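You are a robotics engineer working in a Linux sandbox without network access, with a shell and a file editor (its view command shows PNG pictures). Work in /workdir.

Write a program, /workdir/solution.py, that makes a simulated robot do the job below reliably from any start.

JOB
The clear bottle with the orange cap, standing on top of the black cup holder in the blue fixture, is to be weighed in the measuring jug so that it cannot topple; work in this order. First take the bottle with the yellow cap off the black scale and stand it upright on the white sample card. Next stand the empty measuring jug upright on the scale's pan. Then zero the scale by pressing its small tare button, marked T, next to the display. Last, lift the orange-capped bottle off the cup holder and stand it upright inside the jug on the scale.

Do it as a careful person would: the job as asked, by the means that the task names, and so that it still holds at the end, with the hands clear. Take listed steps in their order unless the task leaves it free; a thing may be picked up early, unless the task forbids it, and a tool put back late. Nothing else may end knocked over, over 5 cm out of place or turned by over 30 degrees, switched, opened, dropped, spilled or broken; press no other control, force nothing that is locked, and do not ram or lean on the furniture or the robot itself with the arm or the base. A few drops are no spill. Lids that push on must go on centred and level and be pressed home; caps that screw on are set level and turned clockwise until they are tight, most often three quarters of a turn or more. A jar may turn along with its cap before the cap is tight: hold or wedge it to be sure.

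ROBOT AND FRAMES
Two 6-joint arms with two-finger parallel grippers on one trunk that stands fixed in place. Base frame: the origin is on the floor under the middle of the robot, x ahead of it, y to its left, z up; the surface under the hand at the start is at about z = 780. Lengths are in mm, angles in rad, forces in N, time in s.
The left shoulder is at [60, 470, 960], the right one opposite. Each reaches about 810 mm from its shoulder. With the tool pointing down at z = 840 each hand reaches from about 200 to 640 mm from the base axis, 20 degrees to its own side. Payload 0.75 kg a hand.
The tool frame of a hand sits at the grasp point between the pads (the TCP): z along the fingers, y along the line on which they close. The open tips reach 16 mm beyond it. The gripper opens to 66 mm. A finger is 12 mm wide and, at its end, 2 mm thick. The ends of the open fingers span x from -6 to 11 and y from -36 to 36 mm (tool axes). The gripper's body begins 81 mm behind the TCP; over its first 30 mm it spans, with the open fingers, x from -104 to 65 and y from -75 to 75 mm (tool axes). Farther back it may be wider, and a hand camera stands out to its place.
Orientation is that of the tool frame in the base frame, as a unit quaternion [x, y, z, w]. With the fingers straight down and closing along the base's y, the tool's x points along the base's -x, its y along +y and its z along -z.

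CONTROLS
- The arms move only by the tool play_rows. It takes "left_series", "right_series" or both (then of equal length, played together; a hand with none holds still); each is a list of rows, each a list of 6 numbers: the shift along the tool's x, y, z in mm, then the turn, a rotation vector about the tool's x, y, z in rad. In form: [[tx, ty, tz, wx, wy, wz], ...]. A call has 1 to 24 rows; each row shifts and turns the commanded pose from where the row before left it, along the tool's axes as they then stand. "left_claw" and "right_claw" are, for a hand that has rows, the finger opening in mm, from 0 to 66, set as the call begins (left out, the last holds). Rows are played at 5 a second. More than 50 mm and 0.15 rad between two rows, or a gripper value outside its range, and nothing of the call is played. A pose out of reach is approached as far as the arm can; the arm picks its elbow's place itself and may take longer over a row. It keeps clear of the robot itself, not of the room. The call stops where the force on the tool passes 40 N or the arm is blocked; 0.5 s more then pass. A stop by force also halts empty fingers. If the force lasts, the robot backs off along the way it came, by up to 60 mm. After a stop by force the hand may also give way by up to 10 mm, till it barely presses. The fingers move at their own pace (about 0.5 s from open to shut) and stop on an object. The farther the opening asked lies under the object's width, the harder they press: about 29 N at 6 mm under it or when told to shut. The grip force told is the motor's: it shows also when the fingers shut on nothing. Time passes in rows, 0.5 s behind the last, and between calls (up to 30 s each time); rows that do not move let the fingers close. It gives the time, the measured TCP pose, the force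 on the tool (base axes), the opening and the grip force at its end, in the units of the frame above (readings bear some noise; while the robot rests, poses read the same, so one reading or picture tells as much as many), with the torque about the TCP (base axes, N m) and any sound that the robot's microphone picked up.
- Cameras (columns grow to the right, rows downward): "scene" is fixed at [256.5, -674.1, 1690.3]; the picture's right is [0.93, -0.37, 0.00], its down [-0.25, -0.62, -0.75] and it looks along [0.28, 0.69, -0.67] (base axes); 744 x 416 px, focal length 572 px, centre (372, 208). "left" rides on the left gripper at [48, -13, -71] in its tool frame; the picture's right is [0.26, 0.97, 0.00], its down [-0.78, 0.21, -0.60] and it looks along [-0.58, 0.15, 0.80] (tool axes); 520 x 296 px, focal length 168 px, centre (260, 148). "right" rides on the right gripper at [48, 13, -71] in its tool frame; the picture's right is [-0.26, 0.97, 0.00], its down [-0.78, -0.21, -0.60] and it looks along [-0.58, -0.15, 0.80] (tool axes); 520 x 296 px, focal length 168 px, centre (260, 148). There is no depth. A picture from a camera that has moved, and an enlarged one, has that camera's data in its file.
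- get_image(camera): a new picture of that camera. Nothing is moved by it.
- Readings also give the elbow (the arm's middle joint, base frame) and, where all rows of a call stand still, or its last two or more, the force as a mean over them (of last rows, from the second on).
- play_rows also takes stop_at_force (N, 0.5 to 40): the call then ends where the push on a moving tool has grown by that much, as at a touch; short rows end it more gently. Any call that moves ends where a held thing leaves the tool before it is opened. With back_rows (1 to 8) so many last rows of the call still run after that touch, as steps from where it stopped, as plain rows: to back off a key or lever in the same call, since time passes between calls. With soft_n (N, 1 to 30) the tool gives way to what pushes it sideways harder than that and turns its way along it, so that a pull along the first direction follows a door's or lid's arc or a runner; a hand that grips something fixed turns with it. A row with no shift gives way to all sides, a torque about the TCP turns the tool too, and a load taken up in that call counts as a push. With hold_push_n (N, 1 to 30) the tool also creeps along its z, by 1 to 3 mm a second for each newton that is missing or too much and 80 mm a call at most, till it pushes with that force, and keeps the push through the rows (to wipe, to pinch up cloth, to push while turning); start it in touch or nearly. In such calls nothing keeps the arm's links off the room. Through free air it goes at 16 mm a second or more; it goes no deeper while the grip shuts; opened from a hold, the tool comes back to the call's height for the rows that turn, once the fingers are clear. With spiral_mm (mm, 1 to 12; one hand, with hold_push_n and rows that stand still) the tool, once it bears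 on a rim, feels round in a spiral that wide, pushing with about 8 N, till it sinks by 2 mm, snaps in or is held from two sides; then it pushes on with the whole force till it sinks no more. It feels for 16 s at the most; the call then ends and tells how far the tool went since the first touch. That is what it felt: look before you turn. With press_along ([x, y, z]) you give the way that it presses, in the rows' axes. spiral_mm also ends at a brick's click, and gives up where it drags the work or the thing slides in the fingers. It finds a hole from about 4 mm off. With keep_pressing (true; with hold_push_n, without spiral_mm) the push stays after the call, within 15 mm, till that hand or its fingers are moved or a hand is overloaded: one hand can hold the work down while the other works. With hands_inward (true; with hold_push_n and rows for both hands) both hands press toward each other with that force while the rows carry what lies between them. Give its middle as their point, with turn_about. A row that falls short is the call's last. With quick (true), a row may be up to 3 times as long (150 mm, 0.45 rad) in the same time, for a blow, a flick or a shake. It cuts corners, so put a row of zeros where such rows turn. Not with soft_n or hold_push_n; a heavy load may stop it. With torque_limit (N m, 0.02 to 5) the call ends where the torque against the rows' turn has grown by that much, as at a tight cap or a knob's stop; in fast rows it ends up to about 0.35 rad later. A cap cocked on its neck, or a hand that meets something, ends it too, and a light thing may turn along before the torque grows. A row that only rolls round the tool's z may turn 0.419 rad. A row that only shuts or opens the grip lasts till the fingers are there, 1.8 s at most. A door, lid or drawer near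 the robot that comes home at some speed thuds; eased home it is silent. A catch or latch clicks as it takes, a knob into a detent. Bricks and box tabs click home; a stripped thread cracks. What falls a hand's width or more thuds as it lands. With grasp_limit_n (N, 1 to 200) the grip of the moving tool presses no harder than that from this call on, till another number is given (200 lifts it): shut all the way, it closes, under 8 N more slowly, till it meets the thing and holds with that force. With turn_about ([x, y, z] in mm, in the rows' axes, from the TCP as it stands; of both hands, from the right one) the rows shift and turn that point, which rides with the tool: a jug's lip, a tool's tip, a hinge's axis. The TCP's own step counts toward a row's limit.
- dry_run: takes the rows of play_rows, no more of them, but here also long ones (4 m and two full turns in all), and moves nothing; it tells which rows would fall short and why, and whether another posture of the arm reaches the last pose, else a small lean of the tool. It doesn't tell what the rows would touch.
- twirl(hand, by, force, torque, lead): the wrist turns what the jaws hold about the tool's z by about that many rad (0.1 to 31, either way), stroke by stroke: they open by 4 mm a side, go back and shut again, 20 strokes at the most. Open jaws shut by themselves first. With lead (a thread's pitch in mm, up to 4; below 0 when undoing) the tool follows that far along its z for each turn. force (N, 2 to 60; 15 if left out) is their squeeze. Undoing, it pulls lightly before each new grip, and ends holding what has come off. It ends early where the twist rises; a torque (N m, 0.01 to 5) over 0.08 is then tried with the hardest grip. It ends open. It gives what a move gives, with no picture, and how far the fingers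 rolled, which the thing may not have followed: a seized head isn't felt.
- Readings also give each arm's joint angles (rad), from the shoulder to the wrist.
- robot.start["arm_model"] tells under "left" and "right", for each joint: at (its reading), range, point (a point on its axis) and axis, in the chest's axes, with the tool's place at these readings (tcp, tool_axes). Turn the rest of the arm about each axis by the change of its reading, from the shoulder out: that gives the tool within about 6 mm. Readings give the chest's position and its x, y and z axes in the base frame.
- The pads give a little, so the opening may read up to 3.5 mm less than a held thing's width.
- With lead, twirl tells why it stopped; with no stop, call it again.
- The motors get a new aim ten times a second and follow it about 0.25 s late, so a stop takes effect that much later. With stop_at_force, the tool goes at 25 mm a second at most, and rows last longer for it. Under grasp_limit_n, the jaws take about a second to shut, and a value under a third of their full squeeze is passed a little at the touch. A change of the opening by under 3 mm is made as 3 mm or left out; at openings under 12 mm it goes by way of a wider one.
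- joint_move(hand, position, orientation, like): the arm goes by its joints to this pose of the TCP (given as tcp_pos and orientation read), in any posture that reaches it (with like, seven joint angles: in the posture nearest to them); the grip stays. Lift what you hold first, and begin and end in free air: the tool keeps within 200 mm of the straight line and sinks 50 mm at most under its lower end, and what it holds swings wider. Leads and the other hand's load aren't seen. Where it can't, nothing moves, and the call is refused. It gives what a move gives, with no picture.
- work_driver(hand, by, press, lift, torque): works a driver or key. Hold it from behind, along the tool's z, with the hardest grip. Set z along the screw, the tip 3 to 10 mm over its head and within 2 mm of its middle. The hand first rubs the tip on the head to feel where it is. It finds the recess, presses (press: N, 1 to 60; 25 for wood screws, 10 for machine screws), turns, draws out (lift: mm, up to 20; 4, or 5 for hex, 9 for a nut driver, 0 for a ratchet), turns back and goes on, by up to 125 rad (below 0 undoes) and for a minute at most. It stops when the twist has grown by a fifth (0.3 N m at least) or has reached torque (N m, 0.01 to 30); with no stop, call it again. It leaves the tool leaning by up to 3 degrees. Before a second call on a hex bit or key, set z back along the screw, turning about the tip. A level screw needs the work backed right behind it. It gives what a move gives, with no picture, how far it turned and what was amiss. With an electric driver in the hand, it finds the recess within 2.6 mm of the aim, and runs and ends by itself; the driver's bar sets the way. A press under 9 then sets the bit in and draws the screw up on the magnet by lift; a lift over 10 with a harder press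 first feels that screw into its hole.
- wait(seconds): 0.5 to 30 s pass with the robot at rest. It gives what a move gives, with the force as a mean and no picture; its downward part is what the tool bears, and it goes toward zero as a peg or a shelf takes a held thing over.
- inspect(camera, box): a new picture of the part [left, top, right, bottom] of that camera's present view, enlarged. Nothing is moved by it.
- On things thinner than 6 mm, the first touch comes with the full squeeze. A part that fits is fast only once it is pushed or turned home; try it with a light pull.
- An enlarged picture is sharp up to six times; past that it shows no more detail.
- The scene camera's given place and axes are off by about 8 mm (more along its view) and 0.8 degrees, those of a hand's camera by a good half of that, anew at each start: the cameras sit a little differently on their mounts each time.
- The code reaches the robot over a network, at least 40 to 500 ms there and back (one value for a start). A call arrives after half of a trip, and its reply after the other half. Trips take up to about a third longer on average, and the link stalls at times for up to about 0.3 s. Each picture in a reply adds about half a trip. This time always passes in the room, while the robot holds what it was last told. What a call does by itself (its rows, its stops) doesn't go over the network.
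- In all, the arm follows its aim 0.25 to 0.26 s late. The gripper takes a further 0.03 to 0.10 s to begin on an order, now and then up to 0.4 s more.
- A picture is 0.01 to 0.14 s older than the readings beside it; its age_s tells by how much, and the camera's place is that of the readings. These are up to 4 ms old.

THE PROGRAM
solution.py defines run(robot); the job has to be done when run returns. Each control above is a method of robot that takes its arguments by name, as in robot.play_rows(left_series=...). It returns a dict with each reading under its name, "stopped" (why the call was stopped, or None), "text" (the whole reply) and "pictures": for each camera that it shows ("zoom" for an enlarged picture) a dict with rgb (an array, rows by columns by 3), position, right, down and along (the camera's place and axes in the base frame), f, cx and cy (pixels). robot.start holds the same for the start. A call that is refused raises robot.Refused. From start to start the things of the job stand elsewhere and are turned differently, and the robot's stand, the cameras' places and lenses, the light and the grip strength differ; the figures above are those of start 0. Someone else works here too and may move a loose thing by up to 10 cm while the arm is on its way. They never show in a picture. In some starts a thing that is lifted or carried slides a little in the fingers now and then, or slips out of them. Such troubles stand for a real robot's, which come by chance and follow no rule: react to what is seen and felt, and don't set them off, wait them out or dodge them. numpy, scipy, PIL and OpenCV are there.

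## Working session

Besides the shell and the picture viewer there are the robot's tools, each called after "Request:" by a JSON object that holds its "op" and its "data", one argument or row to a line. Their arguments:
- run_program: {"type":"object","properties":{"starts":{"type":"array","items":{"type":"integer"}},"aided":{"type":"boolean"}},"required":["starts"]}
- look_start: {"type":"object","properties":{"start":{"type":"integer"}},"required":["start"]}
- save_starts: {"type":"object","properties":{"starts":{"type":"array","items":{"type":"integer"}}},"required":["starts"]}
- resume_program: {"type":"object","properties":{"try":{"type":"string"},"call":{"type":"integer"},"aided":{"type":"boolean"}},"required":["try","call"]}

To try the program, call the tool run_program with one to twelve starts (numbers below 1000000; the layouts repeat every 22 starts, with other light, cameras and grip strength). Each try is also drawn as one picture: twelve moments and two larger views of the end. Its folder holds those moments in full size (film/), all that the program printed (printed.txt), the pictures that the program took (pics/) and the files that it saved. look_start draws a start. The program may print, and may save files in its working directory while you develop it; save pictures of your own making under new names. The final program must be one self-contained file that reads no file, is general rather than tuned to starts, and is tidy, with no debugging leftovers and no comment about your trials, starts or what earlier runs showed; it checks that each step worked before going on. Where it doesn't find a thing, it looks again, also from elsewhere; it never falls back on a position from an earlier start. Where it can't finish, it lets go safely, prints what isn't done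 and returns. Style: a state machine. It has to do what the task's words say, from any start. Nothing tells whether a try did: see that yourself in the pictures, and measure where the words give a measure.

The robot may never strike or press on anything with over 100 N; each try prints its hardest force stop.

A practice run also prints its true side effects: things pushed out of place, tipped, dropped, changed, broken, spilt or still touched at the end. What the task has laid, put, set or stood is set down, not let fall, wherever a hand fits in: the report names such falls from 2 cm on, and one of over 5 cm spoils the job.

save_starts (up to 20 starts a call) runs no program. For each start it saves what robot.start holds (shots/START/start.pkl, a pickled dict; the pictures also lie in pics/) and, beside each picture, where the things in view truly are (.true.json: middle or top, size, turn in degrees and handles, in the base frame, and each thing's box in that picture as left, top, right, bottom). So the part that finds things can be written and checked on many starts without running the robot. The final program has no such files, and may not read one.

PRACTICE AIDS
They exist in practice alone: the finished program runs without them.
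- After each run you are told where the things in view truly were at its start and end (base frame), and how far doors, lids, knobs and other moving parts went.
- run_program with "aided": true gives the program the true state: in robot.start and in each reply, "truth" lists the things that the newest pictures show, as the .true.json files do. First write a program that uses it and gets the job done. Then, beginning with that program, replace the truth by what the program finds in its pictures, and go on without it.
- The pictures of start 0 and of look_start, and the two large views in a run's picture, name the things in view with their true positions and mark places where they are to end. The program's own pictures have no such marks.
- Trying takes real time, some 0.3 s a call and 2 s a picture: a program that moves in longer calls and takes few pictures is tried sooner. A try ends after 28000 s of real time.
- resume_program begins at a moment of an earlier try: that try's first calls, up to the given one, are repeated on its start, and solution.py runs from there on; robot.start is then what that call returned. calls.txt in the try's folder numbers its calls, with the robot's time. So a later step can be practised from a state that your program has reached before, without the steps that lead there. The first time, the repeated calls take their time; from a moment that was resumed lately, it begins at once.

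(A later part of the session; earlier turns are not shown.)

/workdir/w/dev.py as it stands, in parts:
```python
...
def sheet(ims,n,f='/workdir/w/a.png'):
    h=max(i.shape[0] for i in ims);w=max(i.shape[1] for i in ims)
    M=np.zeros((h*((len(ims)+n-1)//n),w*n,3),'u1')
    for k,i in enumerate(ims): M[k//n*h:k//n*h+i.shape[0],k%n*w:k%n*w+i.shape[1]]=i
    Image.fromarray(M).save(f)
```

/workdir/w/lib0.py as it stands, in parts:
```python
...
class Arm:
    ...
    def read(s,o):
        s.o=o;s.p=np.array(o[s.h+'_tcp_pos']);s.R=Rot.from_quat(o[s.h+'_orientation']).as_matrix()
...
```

View /workdir/w/a.png

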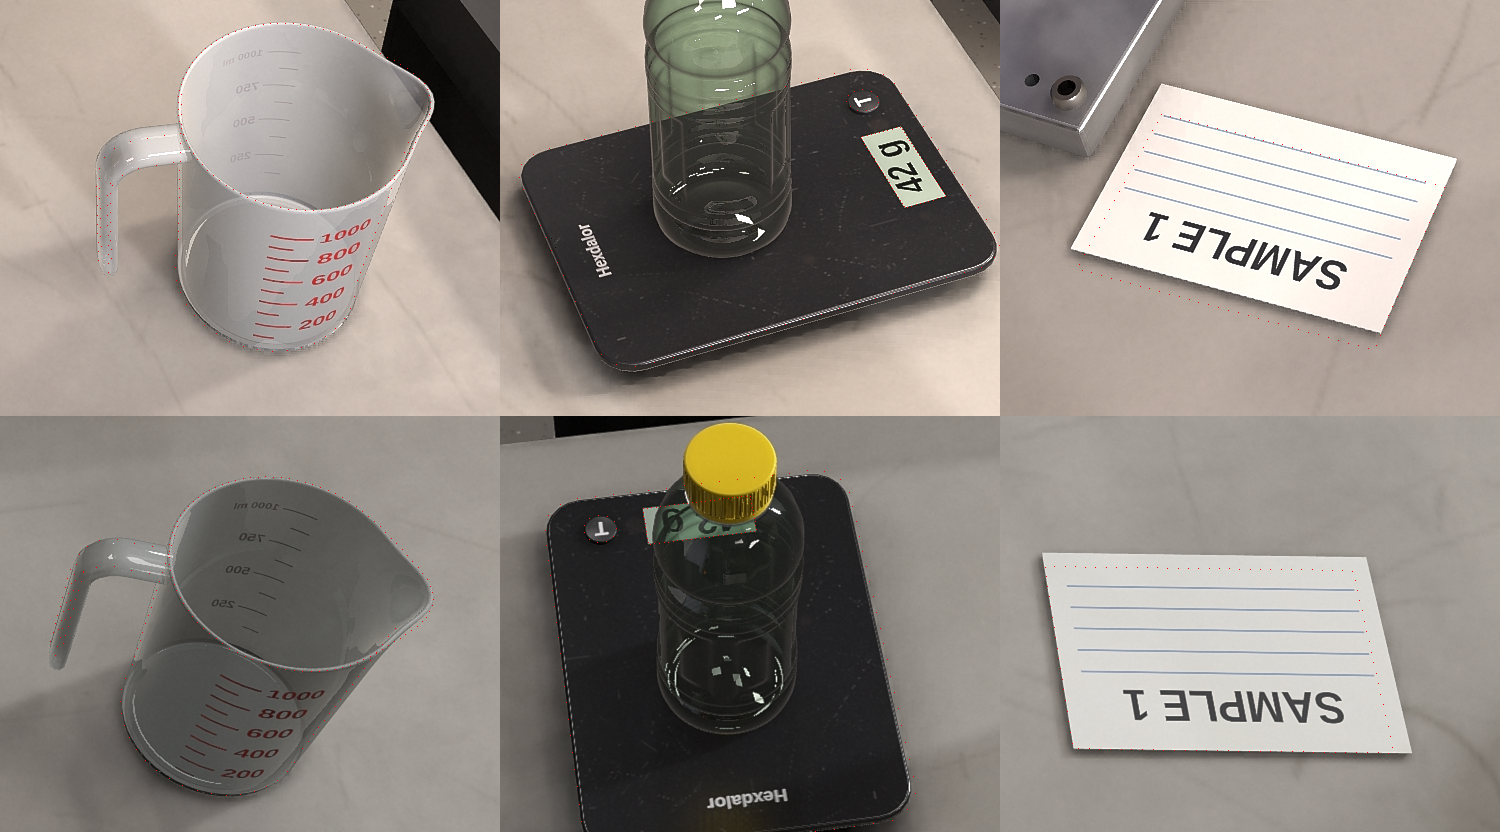

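```bash
cd /workdir && ls -la . src w
```

```text
.:
total 44
drwxr-xr-x  8 agent agent 4096 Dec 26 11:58 .
drwxr-xr-x 22 root  root  4096 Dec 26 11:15 ..
drwxr-xr-x  2 agent agent 4096 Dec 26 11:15 pics
drwxr-xr-x 17 agent agent 4096 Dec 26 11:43 runs
drwxr-xr-x 82 agent agent 4096 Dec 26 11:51 shots
-rw-r--r--  1 agent agent 5283 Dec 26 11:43 solution.py
drwxr-xr-x  2 agent agent 4096 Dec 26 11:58 src
drwxr-xr-x  3 agent agent 4096 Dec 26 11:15 start0
drwxr-xr-x  2 agent agent 4096 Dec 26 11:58 w

src:
total 20
drwxr-xr-x 2 agent agent 4096 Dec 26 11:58 .
drwxr-xr-x 8 agent agent 4096 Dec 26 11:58 ..
-rw-r--r-- 1 agent agent 2247 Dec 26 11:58 00_head.py
-rw-r--r-- 1 agent agent 8144 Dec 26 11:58 10_vision.py

w:
total 11900
drwxr-xr-x 2 agent agent    4096 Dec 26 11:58 .
drwxr-xr-x 8 agent agent    4096 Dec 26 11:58 ..
-rw-r--r-- 1 agent agent 1413897 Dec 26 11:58 a.png
-rw-r--r-- 1 agent agent    1043 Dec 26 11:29 camerr.py
-rw-r--r-- 1 agent agent     776 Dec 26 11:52 col.py
-rw-r--r-- 1 agent agent    1695 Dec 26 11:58 dev.py
-rw-r--r-- 1 agent agent    1577 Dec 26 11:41 fiterr.py
-rw-r--r-- 1 agent agent    4125 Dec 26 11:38 lib0.py
-rw-r--r-- 1 agent agent 3440862 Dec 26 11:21 m0.png
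-rw-r--r-- 1 agent agent 3613477 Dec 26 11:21 m1.png
-rw-r--r-- 1 agent agent 3654604 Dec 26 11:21 m2.png
-rw-r--r-- 1 agent agent     394 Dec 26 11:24 mont.py
-rw-r--r-- 1 agent agent    1217 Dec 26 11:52 rect.py
-rw-r--r-- 1 agent agent    1132 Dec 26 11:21 summ.py
-rw-r--r-- 1 agent agent     766 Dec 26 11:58 t1.py
```

```bash
cd /workdir && cat src/00_head.py src/10_vision.py w/dev.py w/t1.py
```

```text
"""Weigh the orange-capped bottle in the measuring jug.

A state machine clears the scale, stands the jug on it, tares it and stands the bottle in the jug.
Things are found by fitting their outlines to pictures. Every sighting also feeds a Kalman filter
that works out how far the cameras and the arms truly lie from their readings.
Lengths are in mm and angles in rad, in the base frame unless said otherwise.
"""
import itertools
from collections import Counter, namedtuple
from enum import Enum, auto

import cv2
import numpy as np
from scipy.ndimage import maximum_filter
from scipy.optimize import least_squares
from scipy.spatial.transform import Rotation

# The things. A bottle is placed by the middle of its cap, the jug by the middle of its rim
# (its yaw points to the handle), the scale by its display (its yaw points to the pan).
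TABLE_Z = 780.0
CARD_Z = TABLE_Z + 2.0
PAN_Z = TABLE_Z + 18.0
HOLDER_Z = TABLE_Z + 236.0
BOTTLE_RADIUS = 36.5
CAP_RADIUS, CAP_HEIGHT, CAP_ABOVE_FOOT = 20.8, 21.0, 183.5
JUG_HEIGHT, JUG_RIM_RADIUS, JUG_FOOT_RADIUS, JUG_FLOOR = 144.0, 58.5, 50.5, 4.0
DISPLAY_SIZE = (24.0, 60.0)
PAN_ON_SCALE = np.array([104.0, 0.0, 0.0])
BUTTON_ON_SCALE = np.array([0.0, -55.0, 3.0])
WORK_AREA = ((170.0, 860.0), (-620.0, 620.0))

UP = np.array([0.0, 0.0, 1.0])
deg = np.radians


class Setback(Exception):
    """A step did not work; the state machine decides what to do about it."""


def turn_x(angle):
    c, s = np.cos(angle), np.sin(angle)
    return np.array([[1, 0, 0], [0, c, -s], [0, s, c]])


def turn_y(angle):
    c, s = np.cos(angle), np.sin(angle)
    return np.array([[c, 0, s], [0, 1, 0], [-s, 0, c]])


def turn_z(angle):
    c, s = np.cos(angle), np.sin(angle)
    return np.array([[c, -s, 0], [s, c, 0], [0, 0, 1]])


def turn_by(vector):
    return Rotation.from_rotvec(vector).as_matrix()


def wrap(angle):
    return (angle + np.pi) % (2 * np.pi) - np.pi


def level(angle):
    return np.array([np.cos(angle), np.sin(angle), 0.0])


def bearing(vector):
    return np.arctan2(vector[1], vector[0])


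def apart(a, b):
    """The distance between two points as seen from above."""
    return float(np.hypot(a[0] - b[0], a[1] - b[1]))


def unit(vector):
    return vector / np.linalg.norm(vector)


# ---------------------------------------------------------------------------------- pictures

class View:
    """A picture together with the place and axes (right, down, along) of its camera."""

    def __init__(self, picture, place, axes):
        self.rgb = np.ascontiguousarray(picture["rgb"], np.uint8)
        self.size = np.array(self.rgb.shape[1::-1])
        self.f = picture["f"]
        self.centre = np.array([picture["cx"], picture["cy"]]) - 0.5
        self.place, self.axes = place, axes
        self.free = np.ones(self.rgb.shape[:2], np.float32)
        self._edges = {}

    def local(self, points):
        return (points - self.place) @ self.axes

    def project(self, points):
        local = self.local(points)
        return self.centre + self.f * local[..., :2] / np.maximum(local[..., 2:], 1.0)

    def ray(self, pixel):
        return unit(self.axes @ np.append((pixel - self.centre) / self.f, 1.0))

    def pixels_per_mm(self, point):
        return self.f / max(self.local(point)[2], 30.0)

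    def sample(self, image, points):
        """The values of an image of this view where the points (rows, columns, 3) show."""
        pixels = np.clip(self.project(points), -10, 10000).astype(np.float32)
        return cv2.remap(image, pixels, None, cv2.INTER_LINEAR)

    def shows(self, points):
        """The share of the points that lies in the picture and not behind the fingers."""
        return float(self.sample(self.free, np.reshape(points, (1, -1, 3))).mean())

    def edges(self, blur):
        """Edge directions as doubled-angle vectors whose length hardly depends on contrast."""
        blur = 0 if blur < 0.7 else min(round(2 * np.log2(blur)), 8) + 2
        if not self._edges:
            image = cv2.GaussianBlur(np.log(self.rgb.astype(np.float32) + 16), (0, 0), 0.8)
            gx, gy = cv2.Sobel(image, -1, 1, 0), cv2.Sobel(image, -1, 0, 1)
            power = (gx * gx + gy * gy).sum(2)
            usual = cv2.GaussianBlur(power, (0, 0), 2.0) + 3 * np.median(power) + 0.003
            field = np.dstack([(gx * gx - gy * gy).sum(2), 2 * (gx * gy).sum(2)])
            self._edges[0] = (field * (self.free / usual)[..., None]).astype(np.float32)
        if blur not in self._edges:
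            self._edges[blur] = cv2.GaussianBlur(self._edges[0], (0, 0), 2 ** (blur / 2 - 1))
        return self._edges[blur]


class Outline:
    """The edges of a thing as short strokes. Strokes that face the camera turn with the view."""

    def __init__(self, strokes, facing=()):
        self.strokes = np.concatenate([*strokes, *facing]).astype(np.float32)
        self.facing = np.arange(len(self.strokes)) >= sum(map(len, strokes))

    def placed(self, poses, eye):
        """The strokes' ends for poses (x, y, z, yaw), as (pose, stroke, end, xyz)."""
        poses = np.asarray(poses, np.float32)
        towards = np.arctan2(eye[1] - poses[:, 1], eye[0] - poses[:, 0]).astype(np.float32)
        yaw = np.where(self.facing, towards[:, None], poses[:, 3:4])[..., None]
        c, s, (x, y, z) = np.cos(yaw), np.sin(yaw), np.moveaxis(self.strokes, -1, 0)
        turned = np.stack(np.broadcast_arrays(c * x - s * y, s * x + c * y, z), -1)
        return turned + poses[:, None, None, :3]

    def match(self, view, poses, blur):
        """How well the picture's edges follow the strokes, for each pose."""
        scores = []
        for first in range(0, len(poses), 2000):
            ends = view.project(self.placed(poses[first:first + 2000], view.place))
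            middle = np.clip((ends[:, :, 0] + ends[:, :, 1]) / 2, -10, 10000).astype(np.float32)
            dx, dy = np.moveaxis(ends[:, :, 1] - ends[:, :, 0], -1, 0)
            seen = cv2.remap(view.edges(blur), middle, None, cv2.INTER_LINEAR)
            along = seen[..., 0] * (dy * dy - dx * dx) - seen[..., 1] * 2 * dx * dy
            scores.append((along / (dx * dx + dy * dy + 1e-9)).mean(1))
        return np.concatenate(scores)

    def refine(self, view, pose, step, loose=False, turning=True):
        """Climb to the best pose nearby, at its height or (loose) also at another distance."""
        pose = np.array(pose, float)
        scale = view.pixels_per_mm(pose[:3])
        size = np.linalg.norm(self.strokes[..., :2], axis=-1).mean()
        moves = np.eye(4)[:2]
        if loose:
            sight = pose[:3] - view.place
            across = unit(np.cross(sight, view.axes[:, 1]))
            moves = np.c_[[across, unit(np.cross(sight, across)), 0.7 * sight / size], np.zeros(3)]
        if turning:
            moves = np.vstack([moves, [0, 0, 0, 1.2 / size]])
        pattern = np.array(list(itertools.product((0, -1, 1), repeat=len(moves)))) @ moves
        while step * scale > 0.1:
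            for _ in range(4):
                best = self.match(view, pose + step * pattern, step * scale).argmax()
                pose = pose + step * pattern[best]
                if best == 0:
                    break
            step *= 0.6
        return pose, float(self.match(view, pose[None], 0)[0])

    def search(self, view, area, z, yaws, step, count):
        """The most promising poses on a grid over an area at height z."""
        xs, ys = (np.arange(low, high + step, step) for low, high in area)
        poses = np.stack(np.meshgrid(xs, ys, [z], yaws, indexing="ij"), -1).reshape(-1, 4)
        blur = 0.6 * step * view.pixels_per_mm(poses.mean(0)[:3])
        scores = self.match(view, poses, blur).reshape(len(xs), len(ys), -1)
        peaks = np.flatnonzero(scores == maximum_filter(scores, (5, 5, 3), mode="wrap"))
        return poses[peaks[np.argsort(-scores.ravel()[peaks])[:count]]]


def line(points, spacing):
    """Strokes along a chain of points."""
    points = np.asarray(points, float)
    run = np.r_[0, np.cumsum(np.linalg.norm(np.diff(points, axis=0), axis=1))]
    count = max(round(run[-1] / spacing), 1)
    at = (np.arange(count)[:, None] + [0.4, 0.6]) * run[-1] / count
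    return np.stack([np.interp(at, run, points[:, k]) for k in range(3)], -1)


def arc(radius, z, start=0, end=360, centre=(0, 0)):
    angles = deg(np.linspace(start, end, 73))
    return np.c_[centre[0] + radius * np.cos(angles), centre[1] + radius * np.sin(angles),
                 np.full(len(angles), float(z))]


def rectangle(length, width, x=0.0, corner=0.0):
    signs = ((1, 1), (-1, 1), (-1, -1), (1, -1))
    points = np.vstack([arc(corner, 0, 90 * k, 90 * k + 90,
                            (x + sx * (length / 2 - corner), sy * (width / 2 - corner)))
                        for k, (sx, sy) in enumerate(signs)])
    return np.vstack([points, points[:1]])


def jug_rim():
    from_spout = np.abs(np.linspace(-180, 180, 73))
    return arc(JUG_RIM_RADIUS + 12.5 * np.exp(-(from_spout / 22) ** 2), 0)


def jug_handle(spacing):
    flat = [[(60, y, -13), (84, y, -13), (94, y, -18), (98, y, -30), (94, y, -108)]
            for y in (-8.5, 8.5)]
    slim = [[(98 + x, 0, -30), (94 + x, 0, -108)] for x in (-3.5, 3.5)]
    return [line(edge, spacing) for edge in flat + slim]


def jug_flanks(spacing):
    sides = [[(-4, s * (JUG_RIM_RADIUS - 0.5), -6), (-4, s * JUG_FOOT_RADIUS, -JUG_HEIGHT)]
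             for s in (-1, 1)]
    foot = arc(JUG_FOOT_RADIUS, -JUG_HEIGHT, -90, 90)
    return [line(edge, spacing) for edge in sides + [foot]]


def finger_edges():
    """The silhouettes of the open fingers, in the tool frame."""
    return [line([(x, s * y, z) for x, y, z in edge], 1.5)
            for s in (-1, 1) for edge in FINGER_EDGES]


FINGER_EDGES = ([(11, 52, -10), (6, 35, 16)], [(6, 33, 16), (-6, 33, 16)], [(-6, 33, 16), (-12, 33, -16)])
JUG_ROUGH = Outline([], [line(arc(JUG_RIM_RADIUS, 0), 12)] + jug_flanks(14))
JUG = Outline([line(jug_rim(), 4)] + jug_handle(9), jug_flanks(8))
JUG_RIM = Outline([line(jug_rim(), 3)])
CARD_ROUGH = Outline([line(rectangle(120, 70), 16)])
CARD = Outline([line(rectangle(120, 70), 4)])
SCALE_ROUGH = Outline([line(rectangle(220, 170, 86, 20), 28), line(rectangle(*DISPLAY_SIZE), 12)])
SCALE = Outline([line(rectangle(220, 170, 86, 20), 10), line(rectangle(*DISPLAY_SIZE), 2.5),
                 line(arc(9, 3, centre=BUTTON_ON_SCALE[:2]), 5)])


import glob,pickle,json,sys,time
for f in sorted(glob.glob('/workdir/src/*.py')): exec(compile(open(f).read(),f,'exec'))
from PIL import Image
np.set_printoptions(precision=1,suppress=True,linewidth=200)
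def raw(p): return View(p,np.array(p['position']),np.c_[p['right'],p['down'],p['along']])
def shot(i):
    s=pickle.load(open(f'/workdir/shots/{i}/start.pkl','rb'))
    T={}
    for c in ('left','right','scene'):
        for t in json.load(open(f'/workdir/shots/{i}/pics/000_{c}.true.json'))['things']: T[t['name']]=t
    return s,poses(T)
def poses(T):
    J=T['measuring jug'];a=deg(J['yaw']);P=T['bench scale pan'];b=deg(P['yaw']+90);C=T['test card']
    return dict(jug=np.r_[(np.array(J['centre'])-14.5*level(a))[:2],J['foot_top_z'][0]+JUG_HEIGHT,a],scale=np.r_[np.array(P['top'])-104*level(b),b],card=np.r_[C['top'],deg(C['yaw'])],
      yellow=np.r_[T['spare bottle with the yellow cap']['centre'][:2],T['spare bottle with the yellow cap']['foot_top_z'][0]+CAP_ABOVE_FOOT,0],orange=np.r_[T['plastic bottle']['centre'][:2],T['plastic bottle']['foot_top_z'][0]+CAP_ABOVE_FOOT,0])
def draw(v,o,pose,im=None,col=(255,0,0),k=1):
    im=cv2.resize(v.rgb,None,fx=k,fy=k,interpolation=cv2.INTER_CUBIC) if im is None else im
    for e in v.project(o.placed([pose],v.place))[0]:
        m=(e.mean(0)+.5)*k-.5
        if abs(m).max()<1e4: cv2.circle(im,tuple(int(round(x)) for x in m),0 if k==1 else 1,col,-1)
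    return im
def sheet(ims,n,f='/workdir/w/a.png'):
    h=max(i.shape[0] for i in ims);w=max(i.shape[1] for i in ims)
    M=np.zeros((h*((len(ims)+n-1)//n),w*n,3),'u1')
    for k,i in enumerate(ims): M[k//n*h:k//n*h+i.shape[0],k%n*w:k%n*w+i.shape[1]]=i
    Image.fromarray(M).save(f)
exec(open('/workdir/w/dev.py').read())
ims=[]
for s in (0,8,13,7):
    st=pickle.load(open(f'runs/007_start{s}/start.pkl','rb'));Z=pickle.load(open(f'runs/007_start{s}/zooms.pkl','rb'))
    T=poses({t['name']:t for t in st['truth']})
    for name,R,O,z in (('jug',JUG_ROUGH,JUG,Z[0]),('scale',SCALE_ROUGH,SCALE,Z[1]),('card',CARD_ROUGH,CARD,Z[3])):
        v=raw(z);t=T[name]
        c=R.search(v,[(t[0]-40,t[0]+40),(t[1]-40,t[1]+40)],t[2],[t[3]],3,3)
        p,sc=max((O.refine(v,x,3) for x in c),key=lambda r:r[1])
        p2,sc2=O.refine(v,p,1,loose=True)
        print(s,name,(p-t)*[1,1,1,57.3],round(sc,2),round(sc2,2),round(np.linalg.norm(p2[:3]-v.place)/np.linalg.norm(p[:3]-v.place),3))
        if s in(8,13): ims.append(draw(v,O,p)[:,130:630])
sheet(ims,3)
```

```bash
cd /workdir && cat w/lib0.py && cat w/fiterr.py && cat solution.py
```

```text
import numpy as np, json, pickle
from scipy.spatial.transform import Rotation as Rot
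np.set_printoptions(precision=1,suppress=True,linewidth=200)
SH={'left':np.array([60,470,960.]),'right':np.array([60,-470,960.])}
def proj(p,X):
    d=np.asarray(X,float)-p['position']
    z=d@p['along']
    return np.array([p['cx']+p['f']*(d@p['right'])/z,p['cy']+p['f']*(d@p['down'])/z]),z
def frame(a,th,roll=0):
    er=np.array([np.cos(a),np.sin(a),0]);et=np.array([-np.sin(a),np.cos(a),0]);ez=np.array([0,0,1.])
    z=np.sin(th)*er-np.cos(th)*ez
    return np.c_[np.cross(et,z),et,z]@Rot.from_rotvec([0,0,roll]).as_matrix()
def azim(h,p): return np.arctan2(p[1]-SH[h][1],p[0]-SH[h][0])
class Arm:
    def __init__(s,robot,h):
        s.robot=robot;s.h=h;s.read(robot.start);s.cp=s.p.copy();s.cR=s.R.copy()
    def read(s,o):
        s.o=o;s.p=np.array(o[s.h+'_tcp_pos']);s.R=Rot.from_quat(o[s.h+'_orientation']).as_matrix()
    def go(s,p,R,step=30,claw=None,**kw):
        p=np.array(p,float)
        w=Rot.from_matrix(s.cR.T@R).as_rotvec()
        n=int(max(np.ceil(np.linalg.norm(p-s.cp)/step),np.ceil(np.linalg.norm(w)/(step/250)),1))
        rows=[];p0=s.cp.copy();R0=s.cR.copy()
        for k in range(1,n+1):
            pk=p0+(p-p0)*k/n;Rk=R0@Rot.from_rotvec(w*k/n).as_matrix()
            rows.append(list(s.cR.T@(pk-s.cp))+list(Rot.from_matrix(s.cR.T@Rk).as_rotvec()))
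            s.cp=pk;s.cR=Rk
        for i in range(0,n,24):
            a={s.h+'_series':[[float(x) for x in r] for r in rows[i:i+24]]}
            if claw is not None:a[s.h+'_claw']=claw
            s.read(s.robot.play_rows(**a,**kw))
            if s.o['stopped']: print('STOP',s.o['stopped']);break
        print(s.h,'t',s.o['time'],'cmd',s.cp,'err',s.p-s.cp,'rot',np.degrees(Rot.from_matrix(s.R@s.cR.T).as_rotvec()),'F',s.o[s.h+'_force'],'w',s.o[s.h+'_grip_width'],s.o[s.h+'_grasp_force'],'q',s.o[s.h+'_joint angles'])
    def claw(s,w,n=4,**kw):
        s.read(s.robot.play_rows(**{s.h+'_series':[[0]*6]*n,s.h+'_claw':w},**kw))
        print('claw',w,s.o[s.h+'_grip_width'],s.o[s.h+'_grasp_force'],'err',s.p-s.cp,s.o.get(s.h+'_mean force'),s.o['stopped'])
def thing(o,name,near=None):
    c=[t for t in o['truth'] if t['name']==name]
    if near is not None and c: c.sort(key=lambda t:np.linalg.norm(np.array(t['centre'])-near))
    return c[0] if c else None
def zoom(robot,X,r):
    sc=robot.start['pictures']['scene']
    u,z=proj(sc,X); h=r*sc['f']/z
    box=[max(0,u[0]-h),max(0,u[1]-h),min(744,u[0]+h),min(416,u[1]+h)]
    return robot.inspect(camera='scene',box=[int(b) for b in box])
UP,FORE,HAND,OFF=305.9,300.0,199.7,0.196
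def Ry(a): c,s=np.cos(a),np.sin(a); return np.array([[c,0,s],[0,1,0],[-s,0,c]])
def Rz(a): c,s=np.cos(a),np.sin(a); return np.array([[c,-s,0],[s,c,0],[0,0,1]])
def qof(o,h):
    q=np.array(o[h+'_joint angles'])[[0,1,3,4,5,6]]
    return q*([-1,1,1,-1,1,-1] if h=='left' else 1)
def fk(h,q):
    A=Rz(q[0]);B=A@Ry(q[1]+q[2]);R=B@Rz(q[3])@Ry(q[4])@Rz(q[5])
    return SH[h]+UP*(A@Ry(q[1]+OFF))[:,2]+FORE*B[:,2]+HAND*R[:,2],R
def ik(h,p,R):
    w=p-HAND*R[:,2]-SH[h];d=np.linalg.norm(w)
    if d>UP+FORE-1: return None
    q0=np.arctan2(w[1],w[0])
    e=np.arccos((d*d-UP*UP-FORE*FORE)/(2*UP*FORE))
    q1=np.arctan2(np.hypot(w[0],w[1]),w[2])-np.arctan2(FORE*np.sin(e),UP+FORE*np.cos(e))-OFF
    M=(Rz(q0)@Ry(q1+e+OFF)).T@R
    s=1 if M[0,2]>=0 else -1
    q4=np.arctan2(s*M[1,2],s*M[0,2])
    N=Rz(q4).T@M
    q5=np.arctan2(N[0,2],N[2,2]);q6=np.arctan2(N[1,0],N[1,1])
    return np.array([q0,q1,e+OFF,q4,q5,q6])
def like(h,q):
    q=q*([-1,1,1,-1,1,-1] if h=='left' else 1)
    return [float(x) for x in (q[0],q[1],0,q[2],q[3],q[4],q[5])]
LOG=[]
def say(*a):
    open('log.txt','a').write(' '.join(str(x) for x in a)+'\n')
print=say
def jm(A,p,R):
    q=ik(A.h,p,R);t=A.o['time']
    A.read(A.robot.joint_move(hand=A.h,position=[float(x) for x in p],orientation=[float(x) for x in Rot.from_matrix(R).as_quat()],like=like(A.h,q)))
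    A.cp=np.array(p,float);A.cR=R
    say('jm dt',round(A.o['time']-t,1),'err',A.p-p,'dq',np.round(1000*(qof(A.o,A.h)-q)),'q5',round(q[4],2),'fk',fk(A.h,qof(A.o,A.h))[0]-A.p,A.o['stopped'])
import sys;sys.path.insert(0,'w')
from lib0 import *
import builtins;print=builtins.print
from scipy.optimize import least_squares
for f in sys.argv[1:]:
    L=pickle.load(open(f,'rb'));h=L[0]['h']
    L=[l for l in L if l['b'] and l['c']]
    C=np.array([l['c']['centre'] for l in L]);B=np.array([l['b']['centre'] for l in L])
    Q=np.array([l['q'] for l in L])
    def grav(q):
        s1=np.sin(q[1]+OFF);s2=np.sin(q[1]+q[2]);R=fk(h,q)[1];s3=np.hypot(R[0,2],R[1,2])*np.sign(np.sin(q[1]+q[2]+q[4]))
        return np.array([s1*.3+s2*.22+s3*.07,s2*.22+s3*.07,s3*.07])
    G=np.array([grav(q) for q in Q])
    def res(x,mode):
        r=[]
        for q,g,c,b in zip(Q,G,C,B):
            dq=x[:6]*(mode>0)
            if mode>1: dq=dq+np.array([0,x[12]*g[0],x[13]*g[1],0,x[14]*g[2],0])
            p,R=fk(h,q+dq)
            p=p+x[15:18]*(mode==0 or mode>2)
            r+=list(p+R@x[6:9]-c)+list(p+R@x[9:12]-b)
        return np.r_[r,x[:6]*10,x[12:15],x[15:18]*.01]
    print(f,h,len(L))
    for mode in (0,1,2,3):
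        s=least_squares(res,np.zeros(18),args=(mode,))
        r=s.fun[:-12].reshape(-1,6)
        print(mode,'rms',r.std(0),'max',abs(r).max(0),'dq',np.degrees(s.x[:6]),'cap',s.x[6:9],'b',s.x[9:12],'g',np.degrees(s.x[12:15]),'t',s.x[15:18])
    # hysteresis
    QC=np.array([ik(h,l['cp'],l['cR']) for l in L])
    dQ=np.diff(QC,axis=0);E=(Q-QC)[1:]
    for j in range(6):
        m=abs(QC[1:,4])>.25
        print(j,[ (round(1000*E[m&k,j].mean()),round(1000*E[m&k,j].std())) if (m&k).any() else None for k in (dQ[:,j]>.04,dQ[:,j]<-.04)],end=' ')
    print()
import numpy as np, json, pickle
from scipy.spatial.transform import Rotation as Rot
np.set_printoptions(precision=1,suppress=True,linewidth=200)
SH={'left':np.array([60,470,960.]),'right':np.array([60,-470,960.])}
def proj(p,X):
    d=np.asarray(X,float)-p['position']
    z=d@p['along']
    return np.array([p['cx']+p['f']*(d@p['right'])/z,p['cy']+p['f']*(d@p['down'])/z]),z
def frame(a,th,roll=0):
    er=np.array([np.cos(a),np.sin(a),0]);et=np.array([-np.sin(a),np.cos(a),0]);ez=np.array([0,0,1.])
    z=np.sin(th)*er-np.cos(th)*ez
    return np.c_[np.cross(et,z),et,z]@Rot.from_rotvec([0,0,roll]).as_matrix()
def azim(h,p): return np.arctan2(p[1]-SH[h][1],p[0]-SH[h][0])
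class Arm:
    def __init__(s,robot,h):
        s.robot=robot;s.h=h;s.read(robot.start);s.cp=s.p.copy();s.cR=s.R.copy()
    def read(s,o):
        s.o=o;s.p=np.array(o[s.h+'_tcp_pos']);s.R=Rot.from_quat(o[s.h+'_orientation']).as_matrix()
    def go(s,p,R,step=30,claw=None,**kw):
        p=np.array(p,float)
        w=Rot.from_matrix(s.cR.T@R).as_rotvec()
        n=int(max(np.ceil(np.linalg.norm(p-s.cp)/step),np.ceil(np.linalg.norm(w)/(step/250)),1))
        rows=[];p0=s.cp.copy();R0=s.cR.copy()
        for k in range(1,n+1):
            pk=p0+(p-p0)*k/n;Rk=R0@Rot.from_rotvec(w*k/n).as_matrix()
            rows.append(list(s.cR.T@(pk-s.cp))+list(Rot.from_matrix(s.cR.T@Rk).as_rotvec()))
            s.cp=pk;s.cR=Rk
        for i in range(0,n,24):
            a={s.h+'_series':[[float(x) for x in r] for r in rows[i:i+24]]}
            if claw is not None:a[s.h+'_claw']=claw
            s.read(s.robot.play_rows(**a,**kw))
            if s.o['stopped']: print('STOP',s.o['stopped']);break
        print(s.h,'t',s.o['time'],'cmd',s.cp,'err',s.p-s.cp,'rot',np.degrees(Rot.from_matrix(s.R@s.cR.T).as_rotvec()),'F',s.o[s.h+'_force'],'w',s.o[s.h+'_grip_width'],s.o[s.h+'_grasp_force'],'q',s.o[s.h+'_joint angles'])
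    def claw(s,w,n=4,**kw):
        s.read(s.robot.play_rows(**{s.h+'_series':[[0]*6]*n,s.h+'_claw':w},**kw))
        print('claw',w,s.o[s.h+'_grip_width'],s.o[s.h+'_grasp_force'],'err',s.p-s.cp,s.o.get(s.h+'_mean force'),s.o['stopped'])
def thing(o,name,near=None):
    c=[t for t in o['truth'] if t['name']==name]
    if near is not None and c: c.sort(key=lambda t:np.linalg.norm(np.array(t['centre'])-near))
    return c[0] if c else None
def zoom(robot,X,r):
    sc=robot.start['pictures']['scene']
    u,z=proj(sc,X); h=r*sc['f']/z
    box=[max(0,u[0]-h),max(0,u[1]-h),min(744,u[0]+h),min(416,u[1]+h)]
    return robot.inspect(camera='scene',box=[int(b) for b in box])
UP,FORE,HAND,OFF=305.9,300.0,199.7,0.196
def Ry(a): c,s=np.cos(a),np.sin(a); return np.array([[c,0,s],[0,1,0],[-s,0,c]])
def Rz(a): c,s=np.cos(a),np.sin(a); return np.array([[c,-s,0],[s,c,0],[0,0,1]])
def qof(o,h):
    q=np.array(o[h+'_joint angles'])[[0,1,3,4,5,6]]
    return q*([-1,1,1,-1,1,-1] if h=='left' else 1)
def fk(h,q):
    A=Rz(q[0]);B=A@Ry(q[1]+q[2]);R=B@Rz(q[3])@Ry(q[4])@Rz(q[5])
    return SH[h]+UP*(A@Ry(q[1]+OFF))[:,2]+FORE*B[:,2]+HAND*R[:,2],R
def ik(h,p,R):
    w=p-HAND*R[:,2]-SH[h];d=np.linalg.norm(w)
    if d>UP+FORE-1: return None
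    q0=np.arctan2(w[1],w[0])
    e=np.arccos((d*d-UP*UP-FORE*FORE)/(2*UP*FORE))
    q1=np.arctan2(np.hypot(w[0],w[1]),w[2])-np.arctan2(FORE*np.sin(e),UP+FORE*np.cos(e))-OFF
    M=(Rz(q0)@Ry(q1+e+OFF)).T@R
    s=1 if M[0,2]>=0 else -1
    q4=np.arctan2(s*M[1,2],s*M[0,2])
    N=Rz(q4).T@M
    q5=np.arctan2(N[0,2],N[2,2]);q6=np.arctan2(N[1,0],N[1,1])
    return np.array([q0,q1,e+OFF,q4,q5,q6])
def like(h,q):
    q=q*([-1,1,1,-1,1,-1] if h=='left' else 1)
    return [float(x) for x in (q[0],q[1],0,q[2],q[3],q[4],q[5])]
LOG=[]
def say(*a):
    open('log.txt','a').write(' '.join(str(x) for x in a)+'\n')
print=say
def jm(A,p,R):
    q=ik(A.h,p,R);t=A.o['time']
    A.read(A.robot.joint_move(hand=A.h,position=[float(x) for x in p],orientation=[float(x) for x in Rot.from_matrix(R).as_quat()],like=like(A.h,q)))
    A.cp=np.array(p,float);A.cR=R
    say('jm dt',round(A.o['time']-t,1),'err',A.p-p,'dq',np.round(1000*(qof(A.o,A.h)-q)),'q5',round(q[4],2),'fk',fk(A.h,qof(A.o,A.h))[0]-A.p,A.o['stopped'])
def run(robot):
    s=robot.start
    pickle.dump(s,open('start.pkl','wb'))
    J=thing(s,'measuring jug');P=np.array(thing(s,'bench scale pan')['top'])
    out=[]
    for X,r in ((J['centre'],110),(P+[-18,0,0],110),(P+[0,0,100],120),(thing(s,'test card')['top'],80),(np.array(thing(s,'plastic bottle')['centre'])+[0,0,20],110)):
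        out.append(zoom(robot,X,r)['pictures']['zoom'])
    pickle.dump(out,open('zooms.pkl','wb'))
    J=np.array(J['centre'])
    h='left' if J[1]>50 else 'right'
    A=Arm(robot,h);a=azim(h,J)
    hand=[]
    def shot():
        A.claw(66,3)
        hand.append((h,qof(A.o,h),robot.get_image(camera=h)['pictures'][h],robot.inspect(camera=h,box=[130,0,390,148])['pictures']['zoom']))
    for th,up,back in ((0,170,60),(.3,130,0),(.9,90,150)):
        p=J+[-back*np.cos(a),-back*np.sin(a),up];R=frame(a,th)
        if ik(h,p,R) is not None: jm(A,p,R);shot()
    jm(A,SH[h]+[240,0,200],frame(0,0))
    h='right';A=Arm(robot,h);A.read(robot.wait(seconds=.5))
    B=P+[-104,-55,0];a=azim(h,B)
    for th,d in ((.5,260),(.5,120),(.5,50)):
        R=frame(a,th);jm(A,B-d*R[:,2],R);shot()
    pickle.dump(hand,open('hand.pkl','wb'))
```

View /workdir/start0/pics/000_scene.png

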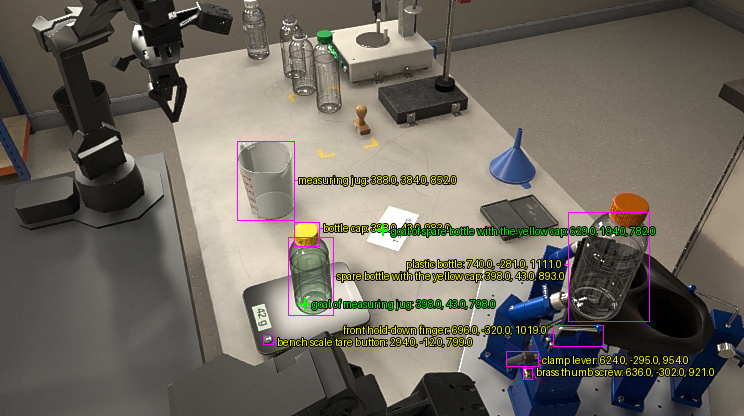

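View /workdir/w/a.png

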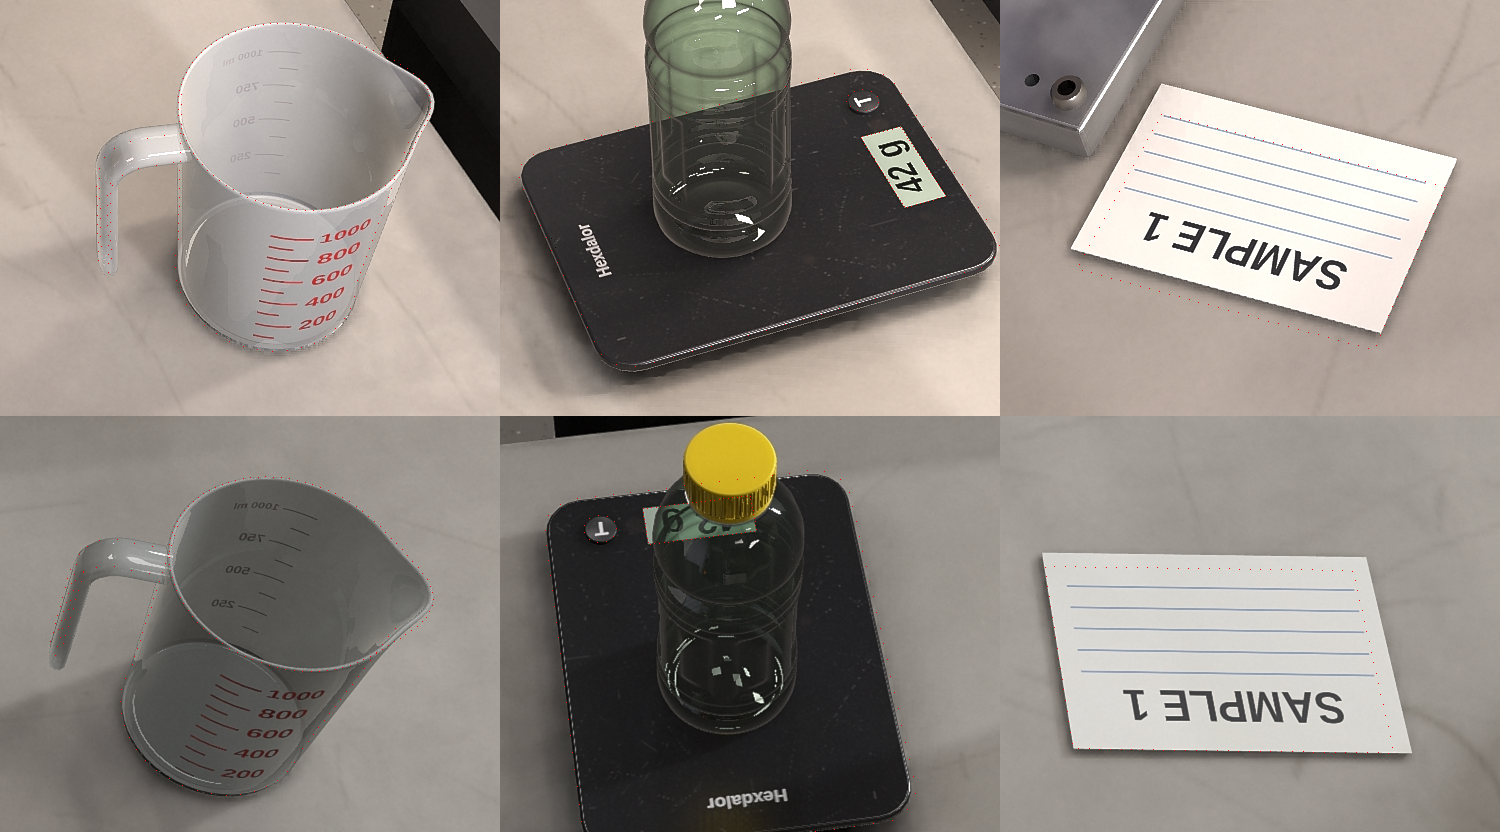

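```bash
cd /workdir && cat > w/t2.py <<'E'
exec(open('/workdir/w/dev.py').read())
ims=[]
for s in (0,8):
    H=pickle.load(open(f'runs/007_start{s}/hand.pkl','rb'))
    for k in (0,2,4):
        ims.append(H[k][2]['rgb'])
    for k in (0,2,4):
        ims.append(H[k][3]['rgb'])
sheet(ims,3)
E
python3 w/t2.py
```

```text
(no output)
```

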